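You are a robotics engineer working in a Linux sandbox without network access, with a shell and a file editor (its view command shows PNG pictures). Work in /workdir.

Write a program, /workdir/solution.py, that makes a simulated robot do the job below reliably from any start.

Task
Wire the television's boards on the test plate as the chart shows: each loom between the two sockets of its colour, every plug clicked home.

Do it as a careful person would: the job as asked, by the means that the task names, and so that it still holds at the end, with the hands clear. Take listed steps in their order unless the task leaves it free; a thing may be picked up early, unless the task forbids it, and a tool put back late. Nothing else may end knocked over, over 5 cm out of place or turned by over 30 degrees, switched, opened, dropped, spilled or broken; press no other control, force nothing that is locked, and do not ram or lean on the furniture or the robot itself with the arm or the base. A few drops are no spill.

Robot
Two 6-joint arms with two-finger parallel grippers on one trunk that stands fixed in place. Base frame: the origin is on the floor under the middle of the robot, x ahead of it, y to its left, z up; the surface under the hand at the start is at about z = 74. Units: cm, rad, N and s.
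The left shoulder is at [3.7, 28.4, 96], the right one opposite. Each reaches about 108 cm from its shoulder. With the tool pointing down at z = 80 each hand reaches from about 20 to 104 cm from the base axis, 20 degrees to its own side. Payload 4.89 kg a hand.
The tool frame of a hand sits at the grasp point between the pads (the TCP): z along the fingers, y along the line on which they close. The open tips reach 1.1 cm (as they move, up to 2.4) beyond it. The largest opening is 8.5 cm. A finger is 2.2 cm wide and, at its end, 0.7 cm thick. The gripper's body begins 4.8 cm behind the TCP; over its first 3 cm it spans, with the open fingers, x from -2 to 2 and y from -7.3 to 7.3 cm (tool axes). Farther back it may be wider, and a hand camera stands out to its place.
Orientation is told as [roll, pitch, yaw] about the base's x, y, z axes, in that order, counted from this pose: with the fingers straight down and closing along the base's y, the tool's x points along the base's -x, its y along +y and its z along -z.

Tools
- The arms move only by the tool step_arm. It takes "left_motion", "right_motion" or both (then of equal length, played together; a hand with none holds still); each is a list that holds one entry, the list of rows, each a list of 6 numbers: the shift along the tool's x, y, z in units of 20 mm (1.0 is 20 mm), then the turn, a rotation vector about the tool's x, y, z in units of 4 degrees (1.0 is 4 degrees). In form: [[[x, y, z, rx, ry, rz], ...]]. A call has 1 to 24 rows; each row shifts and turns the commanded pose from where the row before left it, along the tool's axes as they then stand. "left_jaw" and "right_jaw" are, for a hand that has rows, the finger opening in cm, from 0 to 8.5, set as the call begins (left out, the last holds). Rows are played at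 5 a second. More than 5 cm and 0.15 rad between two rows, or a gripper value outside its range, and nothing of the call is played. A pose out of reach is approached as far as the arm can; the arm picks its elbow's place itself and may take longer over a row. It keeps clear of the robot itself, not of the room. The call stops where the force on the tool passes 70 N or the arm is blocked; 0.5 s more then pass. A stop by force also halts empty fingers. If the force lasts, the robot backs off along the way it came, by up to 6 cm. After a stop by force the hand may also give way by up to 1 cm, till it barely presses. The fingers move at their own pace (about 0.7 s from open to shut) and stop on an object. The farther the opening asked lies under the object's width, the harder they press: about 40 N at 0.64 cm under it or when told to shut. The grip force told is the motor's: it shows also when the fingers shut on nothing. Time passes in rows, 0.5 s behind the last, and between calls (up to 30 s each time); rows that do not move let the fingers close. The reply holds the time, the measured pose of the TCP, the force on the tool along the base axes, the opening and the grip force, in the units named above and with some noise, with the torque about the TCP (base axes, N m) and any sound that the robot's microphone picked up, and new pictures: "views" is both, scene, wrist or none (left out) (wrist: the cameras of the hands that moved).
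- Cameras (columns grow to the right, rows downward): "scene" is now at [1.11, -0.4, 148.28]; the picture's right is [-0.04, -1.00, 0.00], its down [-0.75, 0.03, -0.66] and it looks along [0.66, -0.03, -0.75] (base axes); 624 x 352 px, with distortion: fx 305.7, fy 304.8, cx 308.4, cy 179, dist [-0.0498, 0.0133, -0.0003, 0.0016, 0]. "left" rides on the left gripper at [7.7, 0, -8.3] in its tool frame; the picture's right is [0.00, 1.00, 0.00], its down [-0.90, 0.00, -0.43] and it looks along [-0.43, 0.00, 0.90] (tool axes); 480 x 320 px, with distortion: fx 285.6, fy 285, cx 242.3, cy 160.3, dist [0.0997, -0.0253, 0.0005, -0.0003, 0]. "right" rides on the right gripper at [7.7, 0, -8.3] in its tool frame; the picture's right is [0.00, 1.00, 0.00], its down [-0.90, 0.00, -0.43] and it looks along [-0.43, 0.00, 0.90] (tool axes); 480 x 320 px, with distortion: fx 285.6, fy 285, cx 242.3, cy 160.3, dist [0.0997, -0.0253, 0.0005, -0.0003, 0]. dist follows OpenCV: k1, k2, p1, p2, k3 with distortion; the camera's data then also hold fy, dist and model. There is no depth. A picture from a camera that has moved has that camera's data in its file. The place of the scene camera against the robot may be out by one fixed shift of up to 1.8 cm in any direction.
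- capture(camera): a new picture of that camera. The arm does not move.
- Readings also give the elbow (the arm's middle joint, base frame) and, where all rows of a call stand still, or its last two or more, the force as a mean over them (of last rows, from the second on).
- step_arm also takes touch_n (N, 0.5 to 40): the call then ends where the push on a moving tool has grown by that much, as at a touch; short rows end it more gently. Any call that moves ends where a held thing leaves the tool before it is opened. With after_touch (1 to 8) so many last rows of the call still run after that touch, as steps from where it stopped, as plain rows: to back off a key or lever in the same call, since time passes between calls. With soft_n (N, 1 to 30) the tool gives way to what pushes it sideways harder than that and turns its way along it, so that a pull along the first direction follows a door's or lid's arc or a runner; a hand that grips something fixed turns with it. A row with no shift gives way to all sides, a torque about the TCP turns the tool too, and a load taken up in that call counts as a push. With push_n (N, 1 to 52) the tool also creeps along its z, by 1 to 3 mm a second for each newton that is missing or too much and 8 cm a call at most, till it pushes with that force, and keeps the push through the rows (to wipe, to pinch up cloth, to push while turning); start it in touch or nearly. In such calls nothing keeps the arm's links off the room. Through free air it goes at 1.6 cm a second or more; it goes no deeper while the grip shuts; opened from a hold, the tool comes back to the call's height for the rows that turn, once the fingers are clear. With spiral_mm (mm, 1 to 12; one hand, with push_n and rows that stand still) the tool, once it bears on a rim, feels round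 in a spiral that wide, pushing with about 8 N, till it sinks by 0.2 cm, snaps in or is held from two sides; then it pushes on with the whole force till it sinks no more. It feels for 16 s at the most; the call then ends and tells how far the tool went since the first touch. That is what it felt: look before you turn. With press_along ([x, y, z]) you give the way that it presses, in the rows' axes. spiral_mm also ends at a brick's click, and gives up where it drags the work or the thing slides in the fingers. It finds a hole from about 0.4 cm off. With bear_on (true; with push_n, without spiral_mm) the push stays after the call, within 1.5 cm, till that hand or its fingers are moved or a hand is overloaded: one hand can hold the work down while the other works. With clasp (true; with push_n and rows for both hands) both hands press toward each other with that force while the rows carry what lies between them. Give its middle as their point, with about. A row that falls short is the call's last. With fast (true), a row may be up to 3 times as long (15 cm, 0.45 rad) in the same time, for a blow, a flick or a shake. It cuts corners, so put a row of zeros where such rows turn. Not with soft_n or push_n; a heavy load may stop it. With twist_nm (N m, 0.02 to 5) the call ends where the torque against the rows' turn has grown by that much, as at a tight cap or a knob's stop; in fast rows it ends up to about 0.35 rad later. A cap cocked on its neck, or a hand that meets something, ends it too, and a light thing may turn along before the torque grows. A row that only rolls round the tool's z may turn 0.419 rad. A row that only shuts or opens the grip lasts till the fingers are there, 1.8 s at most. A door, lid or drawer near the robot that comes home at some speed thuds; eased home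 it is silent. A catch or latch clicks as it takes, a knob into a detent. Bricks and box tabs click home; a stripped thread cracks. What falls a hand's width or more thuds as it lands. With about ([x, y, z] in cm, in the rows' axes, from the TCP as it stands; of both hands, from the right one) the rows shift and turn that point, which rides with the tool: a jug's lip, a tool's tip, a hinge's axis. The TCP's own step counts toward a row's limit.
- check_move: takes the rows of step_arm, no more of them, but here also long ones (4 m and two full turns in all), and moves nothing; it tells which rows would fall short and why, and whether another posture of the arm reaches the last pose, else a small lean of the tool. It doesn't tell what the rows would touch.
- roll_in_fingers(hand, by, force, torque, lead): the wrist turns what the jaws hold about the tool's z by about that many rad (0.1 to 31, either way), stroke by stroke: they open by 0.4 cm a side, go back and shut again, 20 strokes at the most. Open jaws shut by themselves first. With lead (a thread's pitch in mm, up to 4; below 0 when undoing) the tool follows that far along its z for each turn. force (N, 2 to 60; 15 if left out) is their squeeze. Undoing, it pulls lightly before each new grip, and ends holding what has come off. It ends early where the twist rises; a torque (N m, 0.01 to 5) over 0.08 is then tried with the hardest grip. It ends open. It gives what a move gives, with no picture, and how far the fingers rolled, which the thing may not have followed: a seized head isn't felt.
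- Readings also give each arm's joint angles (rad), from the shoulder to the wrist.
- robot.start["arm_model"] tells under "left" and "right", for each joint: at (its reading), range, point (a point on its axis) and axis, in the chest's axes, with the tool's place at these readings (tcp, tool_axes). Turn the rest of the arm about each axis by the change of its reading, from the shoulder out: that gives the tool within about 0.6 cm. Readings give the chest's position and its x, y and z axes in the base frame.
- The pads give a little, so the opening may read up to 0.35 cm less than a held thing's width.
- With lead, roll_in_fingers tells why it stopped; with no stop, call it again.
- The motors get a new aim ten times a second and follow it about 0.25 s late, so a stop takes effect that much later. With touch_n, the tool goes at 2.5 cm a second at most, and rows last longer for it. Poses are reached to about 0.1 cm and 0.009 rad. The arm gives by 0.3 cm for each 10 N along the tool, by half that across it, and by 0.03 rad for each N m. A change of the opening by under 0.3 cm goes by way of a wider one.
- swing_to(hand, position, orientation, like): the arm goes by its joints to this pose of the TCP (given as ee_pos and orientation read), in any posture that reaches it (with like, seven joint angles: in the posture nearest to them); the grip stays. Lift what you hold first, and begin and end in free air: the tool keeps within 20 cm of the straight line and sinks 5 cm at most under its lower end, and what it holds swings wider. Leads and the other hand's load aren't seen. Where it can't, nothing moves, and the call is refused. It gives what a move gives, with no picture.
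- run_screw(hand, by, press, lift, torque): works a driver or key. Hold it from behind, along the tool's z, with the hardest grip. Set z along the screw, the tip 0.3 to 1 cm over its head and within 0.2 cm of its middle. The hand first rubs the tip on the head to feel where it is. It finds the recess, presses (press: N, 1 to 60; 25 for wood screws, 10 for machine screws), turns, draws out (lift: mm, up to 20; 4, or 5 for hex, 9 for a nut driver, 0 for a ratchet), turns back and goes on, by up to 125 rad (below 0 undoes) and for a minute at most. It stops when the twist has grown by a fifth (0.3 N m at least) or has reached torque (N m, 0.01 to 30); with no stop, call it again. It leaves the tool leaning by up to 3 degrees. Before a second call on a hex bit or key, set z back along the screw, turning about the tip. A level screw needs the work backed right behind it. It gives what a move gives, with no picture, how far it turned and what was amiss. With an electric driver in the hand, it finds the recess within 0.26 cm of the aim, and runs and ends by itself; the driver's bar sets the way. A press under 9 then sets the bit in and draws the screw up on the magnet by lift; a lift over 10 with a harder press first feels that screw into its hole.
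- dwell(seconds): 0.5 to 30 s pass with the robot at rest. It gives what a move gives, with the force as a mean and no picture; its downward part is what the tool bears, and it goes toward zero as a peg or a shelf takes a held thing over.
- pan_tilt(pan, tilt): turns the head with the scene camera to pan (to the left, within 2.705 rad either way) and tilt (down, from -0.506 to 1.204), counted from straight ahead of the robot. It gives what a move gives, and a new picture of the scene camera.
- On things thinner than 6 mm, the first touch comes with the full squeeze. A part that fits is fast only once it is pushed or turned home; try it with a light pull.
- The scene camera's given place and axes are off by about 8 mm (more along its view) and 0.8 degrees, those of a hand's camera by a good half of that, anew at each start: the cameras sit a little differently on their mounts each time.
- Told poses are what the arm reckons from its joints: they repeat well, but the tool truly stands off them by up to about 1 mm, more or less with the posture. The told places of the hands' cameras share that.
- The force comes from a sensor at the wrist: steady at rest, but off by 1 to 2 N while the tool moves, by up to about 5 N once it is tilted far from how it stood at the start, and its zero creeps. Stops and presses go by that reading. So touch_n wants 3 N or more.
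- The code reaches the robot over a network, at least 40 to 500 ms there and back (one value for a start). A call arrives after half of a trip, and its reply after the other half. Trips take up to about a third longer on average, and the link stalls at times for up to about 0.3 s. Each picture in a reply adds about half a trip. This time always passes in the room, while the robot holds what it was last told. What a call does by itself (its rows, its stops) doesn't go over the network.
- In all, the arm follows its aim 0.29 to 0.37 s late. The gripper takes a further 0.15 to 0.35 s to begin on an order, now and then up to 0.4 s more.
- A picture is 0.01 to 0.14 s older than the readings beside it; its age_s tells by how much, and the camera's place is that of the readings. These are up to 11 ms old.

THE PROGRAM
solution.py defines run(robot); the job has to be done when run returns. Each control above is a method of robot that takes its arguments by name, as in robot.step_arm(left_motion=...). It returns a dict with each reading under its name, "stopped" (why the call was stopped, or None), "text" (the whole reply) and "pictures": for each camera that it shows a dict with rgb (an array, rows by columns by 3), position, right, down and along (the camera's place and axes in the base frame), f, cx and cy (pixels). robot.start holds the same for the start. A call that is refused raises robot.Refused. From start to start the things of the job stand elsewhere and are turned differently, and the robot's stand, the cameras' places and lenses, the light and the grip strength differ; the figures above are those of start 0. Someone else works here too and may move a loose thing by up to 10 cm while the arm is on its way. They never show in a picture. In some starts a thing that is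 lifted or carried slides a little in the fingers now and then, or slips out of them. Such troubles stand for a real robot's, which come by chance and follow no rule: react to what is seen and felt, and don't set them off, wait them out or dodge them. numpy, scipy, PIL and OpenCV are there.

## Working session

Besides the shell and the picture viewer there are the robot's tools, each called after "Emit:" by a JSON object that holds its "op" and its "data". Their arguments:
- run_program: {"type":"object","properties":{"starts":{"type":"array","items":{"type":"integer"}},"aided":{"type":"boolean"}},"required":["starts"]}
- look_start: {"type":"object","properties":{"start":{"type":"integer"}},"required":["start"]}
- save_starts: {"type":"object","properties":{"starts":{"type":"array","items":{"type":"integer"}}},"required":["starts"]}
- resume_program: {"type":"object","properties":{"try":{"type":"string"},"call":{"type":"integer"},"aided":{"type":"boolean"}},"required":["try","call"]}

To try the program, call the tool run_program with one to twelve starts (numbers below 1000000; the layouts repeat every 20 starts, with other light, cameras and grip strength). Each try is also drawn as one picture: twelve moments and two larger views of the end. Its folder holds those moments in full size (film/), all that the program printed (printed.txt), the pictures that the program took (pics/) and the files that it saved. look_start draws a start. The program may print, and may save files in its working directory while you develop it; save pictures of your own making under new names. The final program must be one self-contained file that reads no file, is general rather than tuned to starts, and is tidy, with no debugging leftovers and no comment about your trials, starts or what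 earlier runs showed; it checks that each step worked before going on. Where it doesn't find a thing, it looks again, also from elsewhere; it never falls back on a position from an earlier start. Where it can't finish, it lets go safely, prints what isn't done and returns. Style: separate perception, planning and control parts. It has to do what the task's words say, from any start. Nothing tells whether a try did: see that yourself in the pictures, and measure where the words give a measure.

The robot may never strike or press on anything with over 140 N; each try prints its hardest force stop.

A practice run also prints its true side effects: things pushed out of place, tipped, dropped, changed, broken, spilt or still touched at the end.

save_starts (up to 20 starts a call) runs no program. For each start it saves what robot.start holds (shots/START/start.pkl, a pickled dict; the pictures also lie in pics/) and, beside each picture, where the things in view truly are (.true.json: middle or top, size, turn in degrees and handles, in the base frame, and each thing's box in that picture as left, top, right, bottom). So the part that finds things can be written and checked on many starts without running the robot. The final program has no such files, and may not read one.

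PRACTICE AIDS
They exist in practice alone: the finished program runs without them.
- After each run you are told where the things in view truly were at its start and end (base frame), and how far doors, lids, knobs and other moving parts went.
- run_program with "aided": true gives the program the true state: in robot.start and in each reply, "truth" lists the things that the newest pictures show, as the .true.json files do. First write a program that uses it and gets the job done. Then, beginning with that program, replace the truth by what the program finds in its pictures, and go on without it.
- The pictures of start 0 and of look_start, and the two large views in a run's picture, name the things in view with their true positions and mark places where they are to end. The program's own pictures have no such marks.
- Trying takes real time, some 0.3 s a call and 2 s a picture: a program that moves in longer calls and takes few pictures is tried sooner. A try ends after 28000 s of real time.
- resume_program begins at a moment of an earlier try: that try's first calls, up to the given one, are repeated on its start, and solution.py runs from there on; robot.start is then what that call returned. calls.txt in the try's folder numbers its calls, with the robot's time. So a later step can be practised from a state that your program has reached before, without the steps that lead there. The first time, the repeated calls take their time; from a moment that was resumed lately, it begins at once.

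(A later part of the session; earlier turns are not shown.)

View /workdir/runs/076_start200/film.png

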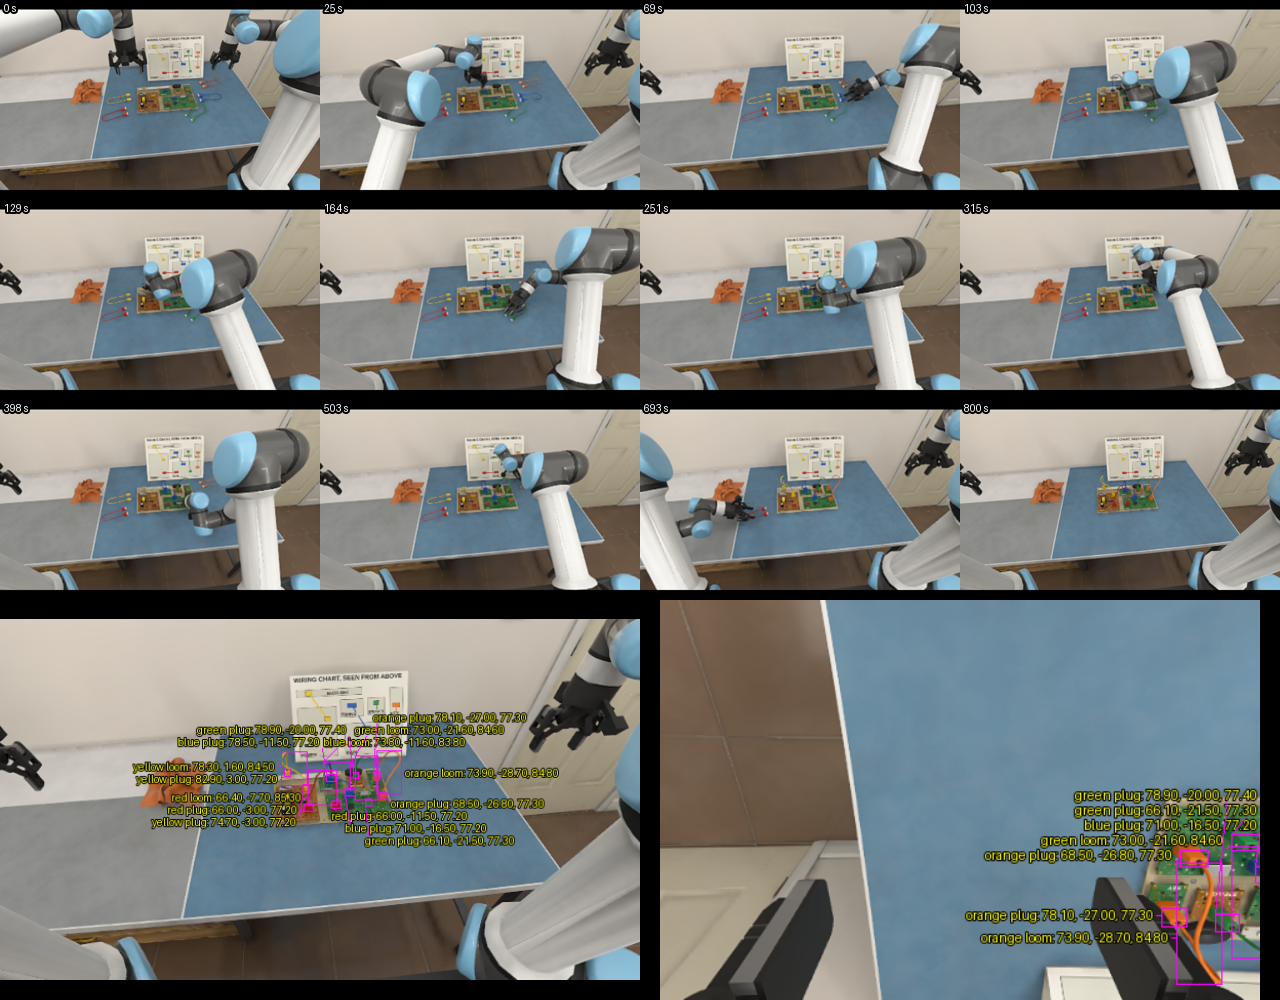

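```bash
cd /workdir; ls runs/075_start31407 | head -100; grep -n "" runs/075_start31407/log.txt | sed -n 150,260p | cut -c1-260
```

```text
calls.txt
film
film.png
log.txt
p005_find_bench.pkl
p007_find_bench.pkl
p009_find_bench.pkl
p011_find_bench.pkl
p013_find_bench.pkl
p017_find_bench.pkl
p019_find_bench.pkl
p021_find_bench.pkl
p023_find_bench.pkl
p026_look_over.pkl
p030_b_first_plug.pkl
p039_b_hang.pkl
p042_b_plug_in.pkl
p050_b_look_closely.pkl
p053_b_look_closely.pkl
p056_b_second_plug.pkl
p063_b_plug_in.pkl
p071_look_over.pkl
p075_g_first_plug.pkl
p084_g_hang.pkl
p087_g_plug_in.pkl
p097_g_look_closely.pkl
p100_g_look_closely.pkl
p1015_look_over.pkl
p1020_r_look_closely.pkl
p1023_r_look_closely.pkl
p103_g_second_plug.pkl
p1042_look_over.pkl
p1047_r_look_closely.pkl
p1050_r_look_closely.pkl
p1069_look_over.pkl
p1074_r_look_closely.pkl
p1077_r_look_closely.pkl
p1098_look_over.pkl
p1103_r_look_closely.pkl
p1106_r_look_closely.pkl
p110_g_plug_in.pkl
p1121_look_over.pkl
p1126_r_look_closely.pkl
p1129_r_look_closely.pkl
p1152_look_over.pkl
p1157_r_look_closely.pkl
p1160_r_look_closely.pkl
p1183_look_over.pkl
p1188_r_look_closely.pkl
p1191_r_look_closely.pkl
p119_look_over.pkl
p1212_look_over.pkl
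p1217_r_look_closely.pkl
p1220_r_look_closely.pkl
p1241_look_over.pkl
p1246_r_look_closely.pkl
p1249_r_look_closely.pkl
p124_o_look_closely.pkl
p1270_look_over.pkl
p1275_r_look_closely.pkl
p1278_r_look_closely.pkl
p127_o_look_closely.pkl
p1295_look_over.pkl
p1300_r_look_closely.pkl
p1303_r_look_closely.pkl
p1322_look_over.pkl
p1327_r_look_closely.pkl
p1330_r_look_closely.pkl
p1345_look_over.pkl
p1350_r_look_closely.pkl
p1353_r_look_closely.pkl
p1376_look_over.pkl
p1381_r_look_closely.pkl
p1384_r_look_closely.pkl
p138_o_lay_ready.pkl
p1405_look_over.pkl
p1410_r_look_closely.pkl
p1413_r_look_closely.pkl
p141_o_look_closely.pkl
p1434_look_over.pkl
p1439_r_look_closely.pkl
p1442_r_look_closely.pkl
p1457_look_over.pkl
p145_o_look_closely.pkl
p1462_r_look_closely.pkl
p1465_r_look_closely.pkl
p1486_look_over.pkl
p1491_r_look_closely.pkl
p1494_r_look_closely.pkl
p1515_look_over.pkl
p1520_r_look_closely.pkl
p1523_r_look_closely.pkl
p1536_look_over.pkl
p1541_r_look_closely.pkl
p1544_r_look_closely.pkl
p155_o_lay_ready.pkl
p1563_look_over.pkl
p1568_r_look_closely.pkl
p1571_r_look_closely.pkl
p158_look_over.pkl
150:   look_closely -> [P([-16.39 21.24 0.71] a[0.32 -0.93 -0.16] n[-0.08 -0.19 0.98]) [. .]]
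151:   truth [[-16.41 21.21 0.73] y-118 t82, [-23.57 30.05 0.53] y150 t90]
152:[293] shift_plug 2
153:[295] close_on left P([-16.39 21.24 0.71] a[0.32 -0.93 -0.16] n[-0.08 -0.19 0.98]) G(slant0 at[-0.40 0 -2.75] play0.55 c0.61)
154:   creep left False from [-0.12 -0.33 1.48] to [0.08 0.08 0.03] force [-0.20 0 -0.70] -> [0.40 -0.60 -0.50] open 1.51 goal z 77.08 low 74.34 []
155:   opening 0.36 off [0.08 0.08 0.04]
156:   creep left False from [-0.06 -0.03 1.02] to [0.02 -0.02 0.06] force [-0.90 0 0.50] -> [-1.60 -0.40 3.70] open 0.36 goal z 76.48  []
157:   shift_plug -> P([-17.54 22.54 0.50] a[-0.71 -0.71 0] n[0 0 1.00])
158:   truth [[-17.50 22.52 0.93] y-133 t88, [-23.47 29.85 0.53] y69 t90]
159:[303] look_closely left red [54.77 28.63 74.47]
160:   look_closely -> [P([-23.48 29.82 0.50] a[-0.70 0.71 0] n[0 0 1.00]) [. .]]
161:   truth [[-17.50 22.52 0.93] y-133 t88, [-23.47 29.85 0.53] y69 t90]
162:[309] shift_plug 2
163:[311] close_on left P([-23.48 29.82 0.50] a[-0.70 0.71 0] n[0 0 1.00]) G(slant0 at[-0.40 0 -2.75] play0.55 c0.61)
164:   creep left False from [-0.06 0.02 1.50] to [0.01 -0.10 0.03] force [0.10 -0.60 0.60] -> [-0.50 -0.80 0.80] open 1.48 goal z 76.48 low 74.06 []
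165:   opening 0.36 off [0.01 -0.10 0.01]
166:   creep left False from [-0.03 0.05 0.98] to [-0.03 0.06 0.02] force [-0.80 -0.60 0] -> [0 -0.40 0.40] open 0.36 goal z 76.48  []
167:   shift_plug -> P([-21.50 26.50 0.50] a[-0.71 -0.71 0] n[0 0 1.00])
168:   truth [[-13.67 30 0.53] y-52 t86, [-21.58 26.54 0.53] y-178 t90]
169:[319] first_plug red
170:[322] untangle left red
171:   untangle -> False
172:   plan_first P([-21.68 26.35 0.50] a[-0.75 -0.66 0] n[0 0 1.00]) twin [0 -2.57 -8.23] (-0.3, -9.0) None
173:[322] lay_ready left red [P([-21.68 26.35 0.50] a[-0.75 -0.66 0] n[0 0 1.00]) P([-13.79 29.83 0.50] a[0.63 -0.78 0] n[0 0 1.00])] [-0.30 -9.00]
174:[323] look_closely left red [56.71 25.21 74.47]
175:   look_closely -> [P([-21.70 26.47 0.50] a[-0.75 -0.66 0] n[0 0 1.00]) [. .]]
176:   truth [[-13.67 30 0.53] y-52 t86, [-21.58 26.54 0.53] y-178 t90]
177:[329] shift_plug 2
178:[331] close_on left P([-21.70 26.47 0.50] a[-0.75 -0.66 0] n[0 0 1.00]) G(slant0 at[-0.40 0 -2.75] play0.55 c0.61)
179:   creep left False from [0 0 1.50] to [-0.01 0 -0.03] force [-0.10 -0.20 0.40] -> [-0.40 -0.70 0.10] open 1.51 goal z 76.48 low 74.00 []
180:   opening 0.36 off [0.01 0 -0.01]
181:   creep left False from [0.04 -0.03 0.96] to [-0.02 0.03 0.03] force [0.30 0 -0.30] -> [-0.10 0.10 0.30] open 0.36 goal z 76.48  []
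182:   shift_plug -> P([-21.50 26.50 0.50] a[0.50 -0.87 0] n[0 0 1.00])
183:   truth [[-22.94 34.74 0.53] y21 t86, [-21.58 26.54 0.53] y-99 t90]
184:[339] look_closely left red [64.58 28.73 74.47]
185:   look_closely -> [None [. . .]]
186:   truth [[-22.94 34.74 0.53] y21 t86, [-21.58 26.54 0.53] y-99 t90]
187:[349] first_plug red
188:[353] untangle left red
189:   untangle -> False
190:   plan_first P([-21.63 26.38 0.50] a[0.45 -0.89 0] n[0 0 1.00]) twin [0 -2.22 -7.95] (-0.3, -9.0) None
191:[353] lay_ready left red [P([-21.63 26.38 0.50] a[0.45 -0.89 0] n[0 0 1.00]) P([-23.21 34.48 0.50] a[0.94 0.33 0] n[0 0 1.00])] [-0.30 -9.00]
192:      [354] check: left hand would fall short: row 1, 2, 3, 4, 5, 6 (row 1: joint 6 at its end (1 is at the shoulder); short by 7.2 cm and 0.436 rad; another posture of the arm re
193:[355] look_closely left red [55.13 33.33 74.47]
194:   look_closely -> [P([-23.05 34.67 0.54] a[0.93 0.36 -0.08] n[0.08 0.01 1.00]) [. .]]
195:   truth [[-22.94 34.74 0.53] y21 t86, [-21.58 26.54 0.53] y-99 t90]
196:[361] shift_plug 2
197:      [362] check: left hand would fall short: row 1, 2, 3, 4 (row 1: joint 6 at its end (1 is at the shoulder); short by 0.9 cm and 0.454 rad; another posture of the arm reaches 
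198:      [365] check: right hand would fall short: row 1, 2, 3, 4, 5 (row 1: joint 6 at its end (1 is at the shoulder); short by 14.2 cm and 0.436 rad; another posture of the arm rea
199:      [366] check: left hand would fall short: row 4, 5 (row 4: joint 6 at its end (1 is at the shoulder); short by 3.5 cm and 0.942 rad; another posture of the arm reaches the la
200:      [367] check: right hand would fall short: row 1, 2, 3, 4, 5 (row 1: joint 6 at its end (1 is at the shoulder); short by 17.0 cm and 0.541 rad; another posture of the arm rea
201:      [368] check: left hand would fall short: row 4, 5 (row 4: joint 6 at its end (1 is at the shoulder); short by 2.5 cm and 0.942 rad; another posture of the arm reaches the la
202:      [369] check: right hand would fall short: row 1, 2, 3, 4, 5 (row 1: joint 6 at its end (1 is at the shoulder); short by 14.5 cm and 0.454 rad; no clear posture reaches the l
203:      [370] check: left hand would fall short: row 4, 5 (row 4: joint 6 at its end (1 is at the shoulder); short by 2.8 cm and 0.942 rad; another posture of the arm reaches the la
204:      [371] check: right hand would fall short: row 1, 2, 3, 4, 5 (row 1: joint 6 at its end (1 is at the shoulder); short by 14.6 cm and 0.454 rad; no clear posture reaches the l
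205:      [372] check: left hand would fall short: row 4, 5 (row 4: joint 6 at its end (1 is at the shoulder); short by 4.2 cm and 0.942 rad; another posture of the arm reaches the la
206:      [373] check: right hand would fall short: row 1, 2, 3, 4, 5 (row 1: joint 6 at its end (1 is at the shoulder); short by 17.0 cm and 0.559 rad; no clear posture reaches the l
207:      [374] check: left hand would fall short: row 4, 5 (row 4: joint 6 at its end (1 is at the shoulder); short by 3.1 cm and 0.942 rad; another posture of the arm reaches the la
208:      [375] check: right hand would fall short: row 1, 2, 3, 4, 5 (row 1: joint 6 at its end (1 is at the shoulder); short by 14.2 cm and 0.454 rad; no clear posture reaches the l
209:      [376] check: left hand would fall short: row 4, 5 (row 4: joint 6 at its end (1 is at the shoulder); short by 4.6 cm and 0.942 rad; another posture of the arm reaches the la
210:      [377] check: right hand would fall short: row 1, 2, 3, 4, 5 (row 1: joint 6 at its end (1 is at the shoulder); short by 16.3 cm and 0.524 rad; no clear posture reaches the l
211:      [378] check: left hand would fall short: row 1, 2, 3, 4, 5 (row 1: the arm would meet the robot's body; short by 9.6 cm and 0.803 rad; another posture of the arm reaches the
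212:      [379] check: right hand would fall short: row 1, 2, 3, 4, 5 (row 1: joint 6 at its end (1 is at the shoulder); short by 19.9 cm and 0.681 rad; no clear posture reaches the l
213:   TROUBLE in shift_plug the plug lies where neither it nor its lead can be taken
214:   TROUBLE in lay_ready the plug lies where neither it nor its lead can be taken
215:   TROUBLE in first_plug the plug lies where neither it nor its lead can be taken
216:[379] let_go
217:[379] first_plug red
218:[382] untangle left red
219:   untangle -> False
220:   plan_first P([-21.60 26.38 0.50] a[0.45 -0.89 0] n[0 0 1.00]) twin [0 -2.26 -7.94] (-0.3, -9.0) None
221:[382] lay_ready left red [P([-21.60 26.38 0.50] a[0.45 -0.89 0] n[0 0 1.00]) P([-23.18 34.49 0.50] a[0.94 0.34 0] n[0 0 1.00])] [-0.30 -9.00]
222:      [383] check: left hand would fall short: row 1, 2, 3, 4, 5, 6 (row 1: joint 6 at its end (1 is at the shoulder); short by 7.4 cm and 0.436 rad; another posture of the arm re
223:[384] look_closely left red [55.17 33.34 74.47]
224:   look_closely -> [P([-23.06 34.67 0.50] a[0.94 0.34 0] n[0 0 1.00]) [. .]]
225:   truth [[-22.94 34.74 0.53] y21 t86, [-21.58 26.54 0.53] y-99 t90]
226:[390] shift_plug 2
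227:      [391] check: left hand would fall short: row 1, 2, 3, 4 (row 1: joint 6 at its end (1 is at the shoulder); short by 0.7 cm and 0.419 rad; another posture of the arm reaches 
228:      [394] check: right hand would fall short: row 1, 2, 3, 4, 5 (row 1: joint 6 at its end (1 is at the shoulder); short by 15.1 cm and 0.454 rad; another posture of the arm rea
229:      [395] check: left hand would fall short: row 4, 5 (row 4: joint 6 at its end (1 is at the shoulder); short by 2.6 cm and 0.942 rad; another posture of the arm reaches the la
230:      [396] check: right hand would fall short: row 1, 2, 3, 4, 5 (row 1: joint 6 at its end (1 is at the shoulder); short by 15.4 cm and 0.471 rad; no clear posture reaches the l
231:      [397] check: left hand would fall short: row 4, 5 (row 4: joint 6 at its end (1 is at the shoulder); short by 2.9 cm and 0.942 rad; another posture of the arm reaches the la
232:      [398] check: right hand would fall short: row 1, 2, 3, 4, 5 (row 1: joint 6 at its end (1 is at the shoulder); short by 15.1 cm and 0.471 rad; no clear posture reaches the l
233:      [399] check: left hand would fall short: row 4, 5 (row 4: joint 6 at its end (1 is at the shoulder); short by 3.2 cm and 0.942 rad; another posture of the arm reaches the la
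234:      [400] check: right hand would fall short: row 1, 2, 3, 4, 5 (row 1: joint 6 at its end (1 is at the shoulder); short by 14.3 cm and 0.454 rad; no clear posture reaches the l
235:      [401] check: left hand would fall short: row 1, 2, 3, 4 (row 1: the arm would meet the robot's body; short by 9.9 cm and 0.855 rad; another posture of the arm reaches the la
236:      [402] check: right hand would fall short: row 1, 4, 5 (row 1: the arm would meet the other arm; short by 5.8 cm and 0.209 rad; no clear posture reaches the last pose from he
237:   TROUBLE in shift_plug the plug lies where neither it nor its lead can be taken
238:   TROUBLE in lay_ready the plug lies where neither it nor its lead can be taken
239:   TROUBLE in first_plug the plug lies where neither it nor its lead can be taken
240:[402] let_go
241:[402] first_plug red
242:[405] untangle left red
243:   untangle -> False
244:   plan_first P([-21.61 26.39 0.50] a[0.44 -0.90 0] n[0 0 1.00]) twin [0 -2.18 -7.98] (-0.3, -9.0) None
245:[405] lay_ready left red [P([-21.61 26.39 0.50] a[0.44 -0.90 0] n[0 0 1.00]) P([-23.19 34.51 0.50] a[0.94 0.34 0] n[0 0 1.00])] [-0.30 -9.00]
246:      [406] check: left hand would fall short: row 1, 2, 3, 4, 5, 6 (row 1: joint 6 at its end (1 is at the shoulder); short by 7.2 cm and 0.436 rad; another posture of the arm re
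247:[407] look_closely left red [55.15 33.36 74.47]
248:   look_closely -> [P([-23.08 34.70 0.55] a[0.93 0.37 -0.07] n[0.07 0.01 1.00]) [. .]]
249:   truth [[-22.94 34.74 0.53] y21 t86, [-21.58 26.54 0.53] y-99 t90]
250:[413] shift_plug 2
251:      [414] check: left hand would fall short: row 1, 2, 3, 4 (row 1: joint 6 at its end (1 is at the shoulder); short by 0.8 cm and 0.454 rad; another posture of the arm reaches 
252:      [417] check: right hand would fall short: row 1, 2, 3, 4, 5 (row 1: joint 6 at its end (1 is at the shoulder); short by 14.1 cm and 0.436 rad; another posture of the arm rea
253:      [418] check: left hand would fall short: row 4, 5 (row 4: joint 6 at its end (1 is at the shoulder); short by 2.5 cm and 0.942 rad; another posture of the arm reaches the la
254:      [419] check: right hand would fall short: row 1, 2, 3, 4, 5 (row 1: joint 6 at its end (1 is at the shoulder); short by 14.5 cm and 0.454 rad; no clear posture reaches the l
255:      [420] check: left hand would fall short: row 4, 5 (row 4: joint 6 at its end (1 is at the shoulder); short by 3.4 cm and 0.942 rad; another posture of the arm reaches the la
256:      [421] check: right hand would fall short: row 1, 2, 3, 4, 5 (row 1: joint 6 at its end (1 is at the shoulder); short by 16.8 cm and 0.541 rad; another posture of the arm rea
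257:      [422] check: left hand would fall short: row 4, 5 (row 4: joint 6 at its end (1 is at the shoulder); short by 2.8 cm and 0.942 rad; another posture of the arm reaches the la
258:      [423] check: right hand would fall short: row 1, 2, 3, 4, 5 (row 1: joint 6 at its end (1 is at the shoulder); short by 14.4 cm and 0.454 rad; no clear posture reaches the l
259:      [424] check: left hand would fall short: row 4, 5 (row 4: joint 6 at its end (1 is at the shoulder); short by 4.1 cm and 0.942 rad; another posture of the arm reaches the la
260:      [425] check: right hand would fall short: row 1, 2, 3, 4, 5 (row 1: joint 6 at its end (1 is at the shoulder); short by 16.9 cm and 0.541 rad; no clear posture reaches the l
```

```bash
cd /workdir; grep -n "" runs/075_start31407/log.txt | sed -n 118,150p | cut -c1-260; ls runs/075_start31407/p2[5-9]?_*.pkl runs/075_start31407/p3??_*.pkl; cat tmp/pm.py; sed -n 255,290p runs/075_start31407/calls.txt | cut -c1-200
```

```text
118:   refine 0.71 by [0 -0.03 0.02] [0 0 0] P([9.31 13.99 5.81] a[0 0 -1.00] n[-1.00 0 0]) truth [[9.25 13.98 5.83] y-179 t1]
119:   press (4,) True went [-0.03 -0.05 -1.14] force [-5.10 2.20 22.10] opening 1.79
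120:   truth [[9.40 22.98 1.43] y-179 t0, [9.45 13.98 3.23] y-179 t1]
121:[230] second_plug yellow
122:[230] look_closely left yellow [87.80 21.52 75.32]
123:   look_closely -> [P([9.39 22.96 1.33] a[0.02 0 -1.00] n[1.00 0.05 0.02]) [. .]]
124:   truth [[9.40 22.98 1.43] y-179 t0, [9.45 13.98 3.23] y-179 t0]
125:   refine 0.74 by [0.02 0 0] [0 1.00 1.00] P([9.41 22.96 1.33] a[0.05 0.01 -1.00] n[1.00 0.03 0.05]) truth [[9.40 22.98 1.43] y-179 t0]
126:[240] close_on left P([9.41 22.96 1.33] a[0.05 0.01 -1.00] n[-1.00 -0.03 -0.05]) G(slant62 at[0.25 0 0.01] play0.65 c0.06)
127:   creep left False from [-0.76 -0.12 1.24] to [-0.05 0.06 0.06] force [1.20 -0.40 -1.80] -> [1.20 -0.40 -0.70] open 3.11 goal z 77.37 low 74.81 []
128:   opening 1.79 off [-0.05 0.06 0.06]
129:[244] plug_in left yellow 1 G(slant62 at[0.25 0 0.01] play0.65 c0.06)
130:   refine 0.70 by [0 0 -0.03] [1.00 0 0] P([1.21 7.96 5.77] a[0 -0.01 -1.00] n[-1.00 0 0]) truth [[1.22 8.02 5.73] y-179 t3]
131:   press (4,) True went [-0.14 0 -0.99] force [-5.80 3.20 21.70] opening 1.79
132:   truth [[1.22 8.02 3.23] y-179 t2, [9.45 13.98 3.23] y-179 t0]
133:[251] first_plug red
134:[254] untangle left red
135:   untangle -> False
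136:   plan_first P([-16.49 24.30 0.50] a[0.22 -0.98 0] n[0 0 1.00]) twin [0 -4.58 0.01] (-0.3, -9.0) swing 0 top 23
137:   plan_first P([-16.52 24.48 0.50] a[0.23 -0.97 0] n[0 0 1.00]) twin [0 -4.60 0.05] (-0.3, -9.0) swing 0 top 23
138:[260] close_on left P([-16.52 24.48 0.50] a[0.23 -0.97 0] n[0 0 1.00]) G(slant55 at[0.40 0 -0.16] play0.50 c0.21)
139:   creep left False from [-0.30 1.18 0.83] to [0.01 0.03 -0.04] force [1.60 -0.60 3.40] -> [0.60 -0.60 3.50] open 3.44 goal z 76.26 low 73.97 []
140:   opening 2.41 off [0.02 0.05 0]
141:   hang [0.68 -4.60 -13.00] [[-7.90 2.97 19.23] y-179 t1, [-7.23 -1.64 6.23] y-174 t16]
142:   TROUBLE in first_plug the left arm was stopped: what it held has slipped
143:[268] let_go
144:[283] first_plug red
145:[286] untangle left red
146:   untangle -> False
147:   plan_first P([-23.59 29.77 0.50] a[-0.64 0.76 0] n[0 0 1.00]) twin [0 -0.21 -11.30] (-0.3, -9.0) None
148:[286] lay_ready left red [P([-23.59 29.77 0.50] a[-0.64 0.76 0] n[0 0 1.00]) P([-16.47 21.00 0.50] a[0.36 -0.93 0] n[0 0 1.00])] [-0.30 -9.00]
149:[287] look_closely left red [61.94 19.89 74.47]
150:   look_closely -> [P([-16.39 21.24 0.71] a[0.32 -0.93 -0.16] n[-0.08 -0.19 0.98]) [. .]]
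runs/075_start31407/p254_look_over.pkl
runs/075_start31407/p258_r_first_plug.pkl
runs/075_start31407/p267_r_hang.pkl
runs/075_start31407/p286_look_over.pkl
runs/075_start31407/p290_r_look_closely.pkl
runs/075_start31407/p293_r_look_closely.pkl
runs/075_start31407/p303_r_lay_ready.pkl
runs/075_start31407/p306_r_look_closely.pkl
runs/075_start31407/p309_r_look_closely.pkl
runs/075_start31407/p319_r_lay_ready.pkl
runs/075_start31407/p322_look_over.pkl
runs/075_start31407/p326_r_look_closely.pkl
runs/075_start31407/p329_r_look_closely.pkl
runs/075_start31407/p339_r_lay_ready.pkl
runs/075_start31407/p343_r_look_closely.pkl
runs/075_start31407/p346_r_look_closely.pkl
runs/075_start31407/p349_r_look_closely.pkl
runs/075_start31407/p353_look_over.pkl
runs/075_start31407/p358_r_look_closely.pkl
runs/075_start31407/p361_r_look_closely.pkl
runs/075_start31407/p382_look_over.pkl
runs/075_start31407/p387_r_look_closely.pkl
runs/075_start31407/p390_r_look_closely.pkl
import sys,cv2,numpy as np,pickle
out,sc,cols=sys.argv[1],float(sys.argv[2]),int(sys.argv[3])
ims=[np.ascontiguousarray(pickle.load(open(f,'rb'))['rgb'][...,::-1]) for f in sys.argv[4:]]
ims=[cv2.resize(i,(int(480*sc),int(320*sc)),interpolation=cv2.INTER_CUBIC if sc>=1 else cv2.INTER_AREA) for i in ims]
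for i,f in zip(ims,sys.argv[4:]): cv2.putText(i,f.split('/')[-1][:-4],(4,14),0,0.5,(0,255,255),1)
while len(ims)%cols: ims.append(ims[0]*0)
cv2.imwrite(out,np.vstack([np.hstack(ims[i:i+cols]) for i in range(0,len(ims),cols)]))
255 492.9 s check_move
256 493.0 s check_move
257 495.9 s step_arm
258 496.0 s capture
259 496.6 s check_move
260 496.7 s check_move
261 498.6 s step_arm
262 500.4 s step_arm
263 502.7 s step_arm
264 507.8 s step_arm
265 513.3 s step_arm
266 517.2 s step_arm
267 517.3 s capture
268 521.9 s step_arm
269 524.0 s step_arm
270 525.9 s step_arm
271 527.9 s step_arm
272 529.8 s step_arm
273 531.7 s step_arm
274 533.6 s step_arm
275 535.6 s step_arm
276 537.5 s step_arm
277 539.4 s step_arm
278 541.3 s step_arm
279 543.2 s step_arm
280 545.1 s step_arm
281 546.9 s step_arm
282 549.2 s step_arm
283 551.6 s step_arm
284 551.7 s check_move
285 554.6 s step_arm
286 554.7 s capture
287 555.5 s check_move
288 555.6 s check_move
289 560.5 s step_arm
290 560.6 s capture
```

```bash
cd /workdir; d=runs/075_start31407; python3 tmp/pm.py tmp/m.png 1.0 3 $d/p254_look_over.pkl $d/p267_r_hang.pkl $d/p286_look_over.pkl $d/p322_look_over.pkl $d/p353_look_over.pkl $d/p358_r_look_closely.pkl
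```

```text
(no output)
```

View /workdir/tmp/m.png

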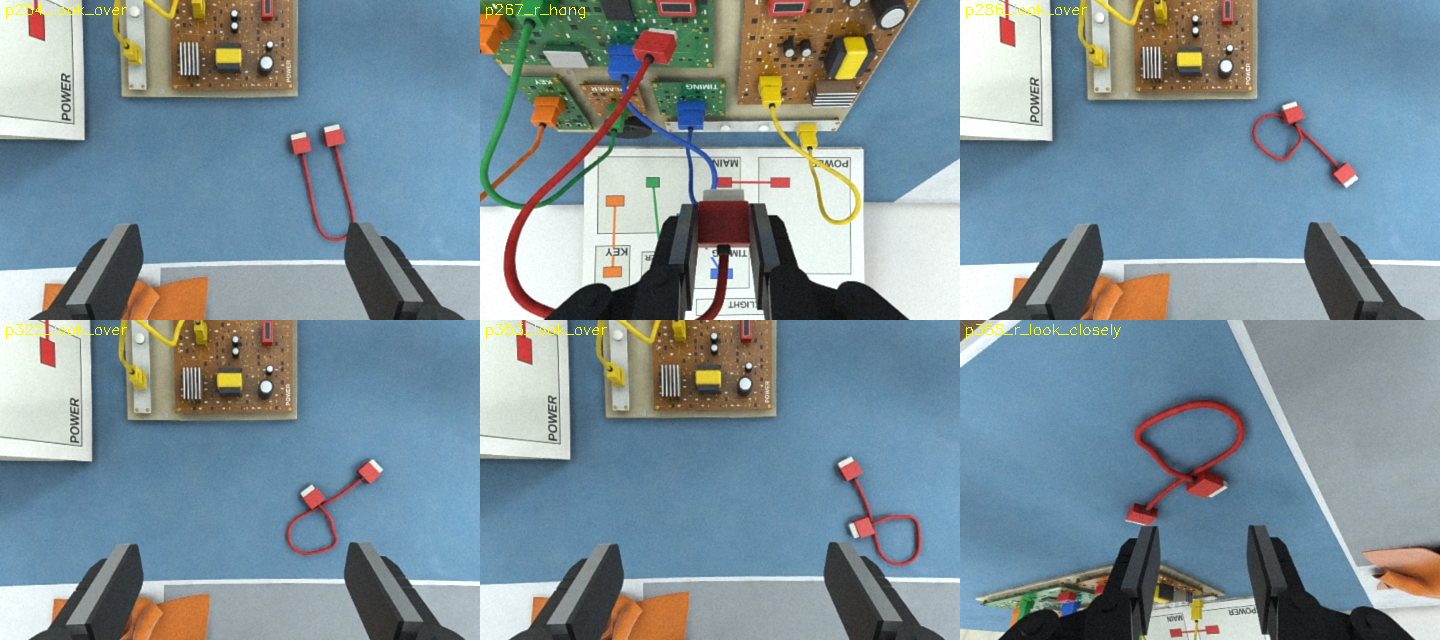

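```bash
cd /workdir; cat src/c_plug.py
```

```text
# Hue (degrees), its tolerance and the least saturation of each loom's plastic.
LOOM_TINT = {"orange": (21.5, 7, 0.52), "green": (141, 30, 0.33), "blue": (220, 10, 0.47),
             "yellow": (52, 12, 0.46), "red": (2, 10, 0.48)}


def plastic_likeness(rgb, colour):
    """How like a loom's plastic each pixel is.  Bright ones may be paler, or have a channel cut off."""
    own_hue, tolerance, least = LOOM_TINT[colour]
    _, saturation, value = np.moveaxis(cv2.cvtColor(rgb, cv2.COLOR_RGB2HSV), -1, 0)
    cut_off = rgb * step_up((rgb - 0.96) / 0.015)
    hues = np.array([cv2.cvtColor(rgb + lost * cut_off, cv2.COLOR_RGB2HSV)[..., 0] for lost in (0, 0.2, 0.4)])
    off_hue = abs((hues - own_hue + 180) % 360 - 180).min(0)
    least = least - 0.35 * np.maximum(value - 0.72, 0)
    return step_up(3 - 3 * off_hue / tolerance) * step_up((saturation - least) / 0.08) * step_up(value * 20 - 3)


def cues(view, colour):
    """Two images: how like body, tongue and boot each pixel is, and the picture smoothed."""
    if colour not in view.cues:
        smooth = cv2.GaussianBlur(view.rgb, (0, 0), 0.6) / 255
        _, saturation, value = np.moveaxis(cv2.cvtColor(smooth, cv2.COLOR_RGB2HSV), -1, 0)
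        body = plastic_likeness(smooth, colour)
        tongue = step_up((0.27 - saturation) / 0.1) * np.clip(value / 0.7, 0, 1)
        boot = step_up((0.38 - value) / 0.1) * (1 - body * 0.7)
        view.cues[colour] = (np.dstack([body, tongue, boot]).astype(np.float32), np.sqrt(smooth))
    return view.cues[colour]


def clear_of_cloth(views, plate, colour, points):
    """The points that are not by the cloth: a patch of a loom's colour that is far too big for a plug."""
    grid = level_grid(plate, np.arange(-45, 45, 0.5), np.arange(-80, 80, 0.5), 1.0)
    for view in views if colour == CLOTH_COLOUR else ():
        seen = cv2.blur(sample(cues(view, colour)[0][..., 0], view.project(grid)), (3, 3))
        patches = (seen > 0.4) & beside_plate(plate, grid, 3)
        cloth = grid[cv2.erode(patches.astype(np.uint8), np.ones((9, 9))) > 0]
        if len(cloth):
            points = points[cKDTree(cloth[:, :2]).query(points[:, :2])[0] > 8]
    return points


def box_outline(low, high, counts, beyond=-9.0):
    """Points on a box's edges: place, way of the edge, the two faces' normals, length stood for."""
    rows = []
    for k, count in enumerate(counts):
        i, j = (k + 1) % 3, (k + 2) % 3
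        for si, sj, n in itertools.product((-1, 1), (-1, 1), range(count)):
            point = (low + high) / 2
            point[i] += si * (high[i] - low[i]) / 2
            point[j] += sj * (high[j] - low[j]) / 2
            point[k] = low[k] + (n + 0.5) / count * (high[k] - low[k])
            if point[2] > beyond + 0.01:
                rows.append((point, np.eye(3)[k], si * np.eye(3)[i], sj * np.eye(3)[j], (high - low)[k] / count))
    return [np.array(column, np.float32) for column in zip(*rows)]


def box_skin(low, high, counts):
    """Points on a box's four long faces: place, normal, area stood for."""
    rows = []
    for k, sign in itertools.product((0, 1), (-1, 1)):
        i = 1 - k
        for m, n in itertools.product(range(counts[i]), range(counts[2])):
            point = (low + high) / 2
            point[k] += sign * (high[k] - low[k]) / 2
            point[i] = low[i] + (m + 0.5) / counts[i] * (high[i] - low[i])
            point[2] = low[2] + (n + 0.5) / counts[2] * (high[2] - low[2])
            rows.append((point, sign * np.eye(3)[k], (high - low)[[i, 2]].prod() / counts[i] / counts[2]))
    return [np.array(column, np.float32) for column in zip(*rows)]


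def edge_kinds(to_eye, first, second):
    """For edges between faces with these normals: whether each is on the outline, and how well it shows as a crease."""
    facing = [(to_eye * normal).sum(-1) / np.linalg.norm(to_eye, axis=-1) for normal in (first, second)]
    return (facing[0] > 0) ^ (facing[1] > 0), np.clip(4 * np.minimum(*facing) - 0.6, 0, 1)


def distinct_fits(fits):
    """The best of (pose, score) pairs at each place, the best first."""
    kept = []
    for pose, score in sorted(fits, key=lambda fit: -fit[1]):
        if all(np.linalg.norm(pose.p - other.p) > 1.3 for other, _ in kept):
            kept.append((pose, score))
    return kept


class PlugModel:
    """Scores many poses of one colour's plug at once against pictures."""

    def __init__(self, colour):
        self.colour, self.half = colour, PLUG_WIDTH[colour] / 2
        body = np.array([[-PLUG_HALF_THICK, -self.half, PLUG_BACK], [PLUG_HALF_THICK, self.half, PLUG_FRONT]])
        tongue = np.array([[-0.3, 0.17 - self.half, PLUG_FRONT], [0.3, self.half - 0.17, PLUG_TIP]])
        self.body_outline, self.body_skin = box_outline(*body, (2, 4, 4)), box_skin(*body, (2, 4, 4))
        self.tongue_outline = box_outline(*tongue, (1, 3, 1), PLUG_FRONT)
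        self.tongue_skin = box_skin(*tongue, (1, 3, 2))
        self.fine_outlines = (box_outline(*body, (3, 8, 8)), box_outline(*tongue, (1, 5, 2), PLUG_FRONT))
        self.lead = np.outer([-1.55, -2.0, -2.5, -3.0, -3.6], Z).astype(np.float32)
        self.axis = np.array([[0, 0, -0.9], [0, 0, 0.2], [0, 0.7 * self.half, -0.35], [0, -0.7 * self.half, -0.35],
                              [0, 0, 1.1], [0, 0, -1.6], [0, 0, -2.3]], np.float32)

    def unhidden(self, points, eye, end):
        """Whether points beyond the body's end face at z = `end` show past the body."""
        way = eye - points
        share = (end - points[..., 2]) / np.where(abs(way[..., 2]) < 1e-4, 1e-4, way[..., 2])
        cross = points[..., :2] + share[..., None] * way[..., :2]
        return (share < 0) | (abs(cross[..., 0]) > PLUG_HALF_THICK) | (abs(cross[..., 1]) > self.half)

    def glance(self, views, p, R):
        """A quick, rough score."""
        total = 0
        for view in views:
            seen = sample(cues(view, self.colour)[0], view.project(p[:, None] + self.axis @ R.transpose(0, 2, 1)))
            total = total + (0.5 * seen[:, :4, 0].mean(1) + 0.25 * (seen[:, 4, 1] - seen[:, 4, 0])
                             + 0.1 * seen[:, 5, 2] + 0.15 * seen[:, 6, 0])
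        return total / len(views)

    def score(self, views, p, R, slack=0.0):
        """From 0 to about 0.8; edges may be off by `slack`."""
        return np.mean([self.score_in(view, p, R, slack) for view in views], axis=0)

    def score_in(self, view, p, R, slack):
        """The edges and the colours of body, tongue, boot and lead, weighed together."""
        likeness, smooth = cues(view, self.colour)
        eye = np.einsum("nji,nj->ni", R, view.pose.p - p)[:, None].astype(np.float32)
        sight = eye / np.linalg.norm(eye, axis=-1, keepdims=True)
        reach = max(slack, 1.3 / view.scale_at(p.mean(0)))

        def pixels(points):
            return view.project(p[:, None] + points @ R.transpose(0, 2, 1))

        def contrast(a, b):
            change = np.linalg.norm(sample(smooth, a) - sample(smooth, b), axis=-1)
            return change / (change + 0.1)

        def mean(values, weights, doubt=1e-3):
            return ((values * weights).sum(1) + 0.3 * doubt) / (weights.sum(1) + doubt)

        def outline(points, way, first, second, length):
            """Pixels on both sides of a box's edges, and their weights as its outline and as its creases."""
            out = np.cross(way, eye - points)
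            out *= (np.sign((out * (first + second)).sum(-1)) / (np.linalg.norm(out, axis=-1) + 1e-6))[..., None]
            weights = length * np.linalg.norm(np.cross(way, sight), axis=-1)
            rim, crease = edge_kinds(eye - points, first, second)
            return pixels(points - reach * out), pixels(points + reach * out), weights * rim, weights * crease

        def skin(points, normal, area):
            return sample(likeness, pixels(points)), area * np.maximum((normal * sight).sum(-1), 0)

        inner, outer, weights, crease_weights = outline(*self.body_outline)
        inside, outside, step = sample(likeness, inner)[..., 0], sample(likeness, outer)[..., 0], contrast(inner, outer)
        edge = mean((0.3 + 0.7 * inside) * step * (1 - 0.35 * outside), weights)
        crease = mean(step * inside * outside, crease_weights, 0.7) - 0.3
        seen, weights = skin(*self.body_skin)
        body = mean(seen[..., 0], weights)
        inner, outer, weights, _ = outline(*self.tongue_outline)
        weights *= self.unhidden(self.tongue_outline[0], eye, PLUG_FRONT)
        tongue_edge = mean(contrast(inner, outer) * (1 - sample(likeness, inner)[..., 0]), weights, 0.3)
        seen, weights = skin(*self.tongue_skin)
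        tongue = mean(0.7 * seen[..., 1] + 0.3 - seen[..., 0] * 0.6,
                      weights * self.unhidden(self.tongue_skin[0], eye, PLUG_FRONT), 0.1)
        across = np.cross(Z, sight)
        across *= (0.25 + reach * 1.5) / (np.linalg.norm(across, axis=-1, keepdims=True) + 1e-6)
        middle = pixels(self.lead)
        seen = sample(likeness, middle)
        ridge = np.minimum(*(contrast(middle, pixels(self.lead + s * across)) for s in (-1, 1)))
        shown = self.unhidden(self.lead, eye, PLUG_BACK) * np.array([1, 1, 1, 0.7, 0.4])
        boot = mean(seen[:, :1, 2], shown[:, :1], 0.1)
        lead = mean((seen[..., 0] * (0.3 + ridge))[:, 1:], shown[:, 1:], 0.3)
        return (0.42 * edge + 0.12 * crease + 0.18 * body + 0.14 * tongue + 0.08 * tongue_edge
                + 0.05 * boot + 0.13 * lead)

    def refine(self, views, pose, spread, rounds=9, count=120):
        """The best pose near a given one, and its score; `spread` is the doubt of each twist part."""
        spread = np.asarray(spread, float)
        dice = np.random.default_rng(0)
        twists, centre, cover = np.zeros((1, 6)), np.zeros(6), np.diag(spread ** 2)
        for k in range(rounds):
            twists = np.vstack([twists, dice.multivariate_normal(centre, cover, count * (3 if k == 0 else 1))])
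            slack = min(0.25, math.sqrt(np.trace(cover[:3, :3]) / 3))
            scores = self.score(views, pose.apply(twists[:, :3]), pose.R @ turn(twists[:, 3:]), slack)
            scores -= 0.002 * np.sum((twists / np.maximum(spread, 1e-6)) ** 2, axis=1)
            twists = twists[np.argsort(-scores)[:count // 8]]
            cover = 0.35 * cover + 0.8 * np.cov(twists.T)
            centre = twists[:count // 16].mean(0)
        best = pose.nudged(centre)
        return self.polish(views, best, spread), float(self.score(views, best.p[None], best.R[None])[0])

    def outline_from(self, eye):
        """Points on the outline as seen from `eye`, their outward ways and which cue lies inside."""
        rows = []
        for cue, (points, way, first, second, _) in enumerate(self.fine_outlines):
            rim, crease = edge_kinds(eye - points, first, second)
            shown = rim & self.unhidden(points, eye, PLUG_FRONT) if cue else rim | (crease > 0.7)
            out = np.cross(way, eye - points)
            out *= (np.sign((out * (first + second)).sum(-1)) / np.linalg.norm(out, axis=-1))[:, None]
            rows.append((points[shown], out[shown], np.full(shown.sum(), cue)))
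        lead = np.outer(np.linspace(-1.9, -3.1, 4), Z)
        lead = lead[self.unhidden(lead, eye, PLUG_BACK)]
        for sign in (-1, 1):
            out = np.tile(sign * unit(np.cross(Z, eye)), (len(lead), 1))
            rows.append((lead + LEAD_RADIUS * out, out, np.zeros(len(lead), int)))
        return [np.concatenate(column) for column in zip(*rows)]

    def edges_seen(self, view, pose):
        """Outline points, with the pixel at which each edge really shows and the edge's normal there."""
        likeness, smooth = cues(view, self.colour)
        points, out, cue = self.outline_from(pose.local(view.pose.p))
        at = view.project(pose.apply(points))
        normal = view.project(pose.apply(points + 0.05 * out)) - at
        normal /= np.linalg.norm(normal, axis=-1, keepdims=True) + 1e-9
        steps = np.arange(-5, 5.01, 0.5)
        line = at[:, None] + steps[:, None] * normal[:, None]
        tones, within = sample(smooth, line) ** 2, sample(likeness, line)[np.arange(len(cue)), :-8, cue]
        change, steps = np.linalg.norm(tones[:, 6:-2] - tones[:, 2:-6], axis=-1), steps[4:-4]
        merit = change * (0.1 + within) * np.exp(-(steps / 3) ** 2)
        weights = change ** 3 * (abs(steps - steps[np.argmax(merit, axis=1)][:, None]) < 1.6) + 1e-12
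        offset = (weights * steps).sum(1) / weights.sum(1)
        good = (merit.max(1) > 0.03) & view.shows(at, 5)
        return points[good], (at + offset[:, None] * normal)[good], normal[good]

    def polish(self, views, pose, spread):
        """A good fit drawn onto the edges that the pictures show."""
        spread = np.asarray(spread, float)
        amounts = np.zeros(6)
        for _ in range(3):
            edges = [self.edges_seen(view, pose.nudged(amounts * spread)) for view in views]

            def misfit(x):
                at = pose.nudged(x * spread)
                return np.concatenate([x] + [((view.project(at.apply(points)) - pixels) * normals).sum(1) / 0.5
                                             for view, (points, pixels, normals) in zip(views, edges)])

            amounts = least_squares(misfit, amounts, loss="cauchy", max_nfev=8).x
        return pose.nudged(amounts * spread)

    def search(self, views, p, R, spread, most):
        """Up to `most` distinct fits, the best first, grown from the most promising of many poses."""
        keep = np.argsort(-self.glance(views, p, R))[:2000]
        p, R = p[keep], R[keep]
        scores = self.score(views, p, R, 0.25)
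        fits = []
        while len(fits) < most and len(p) and scores.max() > NO_FIT:
            k = np.argmax(scores)
            fits.append(self.refine(views, Pose(p[k], R[k]), spread))
            scores[(np.linalg.norm(p - p[k], axis=1) < 1.0) & (R[:, :, 2] @ R[k, :, 2] > 0.7)] = 0
        return distinct_fits(fits)

    def shown(self, view, plug):
        """How well one view shows a plug at this pose."""
        return self.score([view], plug.p[None], plug.R[None], 0.15)[0]

    def clearest(self, views, plug):
        """The views but for the one that shows the plug worst."""
        return sorted(views, key=lambda view: -self.shown(view, plug))[:-1]

    def solid(self, views, points):
        """The points that lie within a patch of the plug's colour in every view."""
        for view in views:
            if len(points):
                width = max(1, round(0.6 * view.scale_at(points.mean(0))))
                patch = cv2.blur(cues(view, self.colour)[0][..., 0], (width, width))
                points = points[sample(patch, view.project(points)) > 0.6]
        return points


def plug_axes(tongue, face):
    return np.column_stack([face, np.cross(tongue, face), tongue])


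# The doubt of a plug's pose, along and about its own axes, where a fit begins.
LYING_SPREAD = (0, 0.2, 0.2, 0.12, 0, 0)
FREE_SPREAD = (0.25, 0.25, 0.25, 0.2, 0.2, 0.25)
NEAR_SPREAD = (0.12, 0.12, 0.12, 0.1, 0.1, 0.15)
HELD_SPREAD = (0.005, 0.08, 0.3, 0.08, 0.002, 0.01)
HELD_BY_FACES_SPREAD = (0.08, 0.005, 0.3, 0.002, 0.08, 0.01)
SURE_FIT, FAIR_FIT, NO_FIT = 0.55, 0.49, 0.3
LEAD_STEP = 0.6


@dataclass(frozen=True)
class Loom:
    """A loom that is not plugged in: its plugs, points along its lead, how well it was seen, and in which view."""
    plugs: tuple
    lead: np.ndarray
    merit: float
    view: View = None


def find_lying(model, views, points):
    """Fits of plugs that lie flat with their middles near any of the given points."""
    points = model.solid(views, points)
    if not len(points):
        return []
    axes = turn(np.outer(np.radians(np.arange(0, 360, 15)), Z)) @ plug_axes(X, Z)
    return model.search(views, np.repeat(points, len(axes), 0), np.tile(axes, (len(points), 1, 1)), LYING_SPREAD, 6)


def settled(model, views, fit, table):
    """A fit that all but lies on the table, made to lie flat on it."""
    plug, score = fit
    if abs(plug.R[2, 2]) < 0.45 and plug.p[2] < table + 1.0:
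        flat = Pose(np.append(plug.p[:2], table + PLUG_HALF_THICK), plug_axes(unit(plug.R[:, 2] * [1, 1, 0]), Z))
        flat, flat_score = model.refine(views, flat, LYING_SPREAD)
        if flat_score > score - 0.04:
            return flat, max(score, flat_score)
    return fit


def find_anyhow(model, views, points, table, is_free):
    """Fits of plugs that stand, lean or lie, the best first; one of three or more views may miss a plug.

    `points` are the places to try; `is_free` tells which places can hold a plug's middle.
    """
    dice, fits = np.random.default_rng(0), []
    for pair in itertools.combinations(views, 2):
        places = model.solid(pair, points)
        places = places[is_free(places)] if len(places) else places
        if not len(places):
            continue
        axes = Rotation.from_quat(dice.normal(size=(min(150000, 600 * len(places)), 4))).as_matrix()
        axes = axes[axes[:, 2, 2] < 0.25]
        for plug, score in model.search(pair, places[dice.integers(len(places), size=len(axes))], axes, FREE_SPREAD, 8):
            clear = pair
            if score > 0.45:
                clear = model.clearest(views, plug) if len(views) > 2 else pair
                spun = (plug.nudged([0, 0, 0, 0, 0, k * math.pi / 4]) for k in range(4))
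                plug, score = max((model.refine(clear, pose, NEAR_SPREAD) for pose in spun), key=lambda fit: fit[1])
            plug, score = settled(model, clear, (plug, score), table)
            lowest = plug.apply(model.body_outline[0])[:, 2].min()
            if score > 0.45 and plug.R[2, 2] < 0.45 and lowest > table - 0.3 and is_free(plug.p[None])[0]:
                fits.append((plug, score))
    return distinct_fits(fits)


def height_in_socket(model, view, seat):
    """How far above `seat` the plug in a socket stands, and how well it shows there."""
    heights = np.arange(-0.2, 1.1, 0.05)
    scores = model.score([view], seat.p + np.outer(heights, Z), np.tile(seat.R, (len(heights), 1, 1)), 0.1)
    return float(heights[np.argmax(scores)]), float(scores.max())


def trace_lead(views, colour, plug, length):
    """Points, LEAD_STEP apart, along the lead that leaves a plug.  Seen in one view only, it is taken to lie flat."""
    tints = []
    for view in views:
        likeness = cv2.dilate(cues(view, colour)[0][..., 0], np.ones((3, 3)))
        tints.append(colourness(cv2.GaussianBlur(view.rgb, (0, 0), 0.8), colour) * (0.5 + 0.5 * likeness))
    start, flat = plug.apply([0, 0, PLUG_BACK]), len(views) == 1
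    if flat:
        start, bends = start + (LEAD_RADIUS - PLUG_HALF_THICK) * Z, np.outer(np.linspace(-0.42, 0.42, 13), X)
    else:
        bends = np.array(list(itertools.product(np.linspace(-0.3, 0.3, 7), np.linspace(-0.3, 0.3, 7), [0])))
    paths, frames, merits = start[None, None], plug.R[None], np.zeros(1)
    for _ in range(round(length / LEAD_STEP)):
        ahead = frames[:, None] @ turn(bends)
        ends = paths[:, -1:] - LEAD_STEP * ahead[..., 2]
        seen = np.mean([sample(tint, view.project(ends)) for view, tint in zip(views, tints)], axis=0)
        gains = merits[:, None] + seen - 60 * np.sum(bends ** 2, axis=1)
        path, bend = np.unravel_index(np.argsort(-gains, axis=None)[:300], gains.shape)
        paths = np.concatenate([paths[path], ends[path, bend][:, None]], axis=1)
        frames, merits = ahead[path, bend], gains[path, bend]
    return paths[0]


def find_loom(model, view, points):
    """The loom that lies flat with its plugs near the given points, or None."""
    fits = [(plug, score, trace_lead([view], model.colour, plug, LEAD_LENGTH / 2))
            for plug, score in find_lying(model, [view], points)[:4] if score > 0.45]
    looms = []
    for (first, score_1, half_1), (second, score_2, half_2) in itertools.combinations(fits, 2):
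        apart = np.linalg.norm(half_1[-3:, None] - half_2[-3:], axis=-1).min()
        merit = (score_1 + score_2) / 2 - 0.015 * min(apart, 6)
        if merit > FAIR_FIT and np.linalg.norm(first.p - second.p) < LEAD_LENGTH + 4:
            looms.append(Loom((first, second), np.vstack([half_1[:-1], half_2[-2::-1]]), merit, view))
    return max(looms, key=lambda loom: loom.merit, default=None)


def crossings(line, other):
    """Pairs of steps at which two lines of points on the table cross, in their order along the first."""
    def astride(a, b):
        side = np.cross(np.diff(a, axis=0)[:, None], b - a[:-1, None])[..., 2]
        return side[:, :-1] * side[:, 1:] < 0

    return np.argwhere(astride(line, other) & astride(other, line).T)


def overlaps(view, leads):
    """For two colours' leads: the steps of the first at which they cross, and whether it lies on top there."""
    def unbroken(colour, step):
        piece = leads[colour][max(step - 1, 0):step + 3]
        points = np.vstack([np.linspace(a, b, 6) for a, b in zip(piece, piece[1:])])
        return sample(cv2.dilate(cues(view, colour)[0][..., 0], np.ones((3, 3))), view.project(points)).min()

    first, second = leads
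    return [(k, unbroken(first, k) > unbroken(second, n)) for k, n in crossings(*leads.values())]
```

```bash
cd /workdir; for f in runs/0[4-7]*/log.txt; do grep -h "\] lay_ready" $f | awk -v f=$f '{c[$4]++} END{for(k in c) if(c[k]>1) print f,k,c[k]}'; done; echo; cat runs/0[4-7]*/log.txt | grep -c "\] lay_ready"; ls runs/0[4-7]*/log.txt | wc -l
```

```text
runs/056_start38/log.txt blue 9
runs/057_start38/log.txt green 10
runs/075_start31407/log.txt red 79

140
68
```

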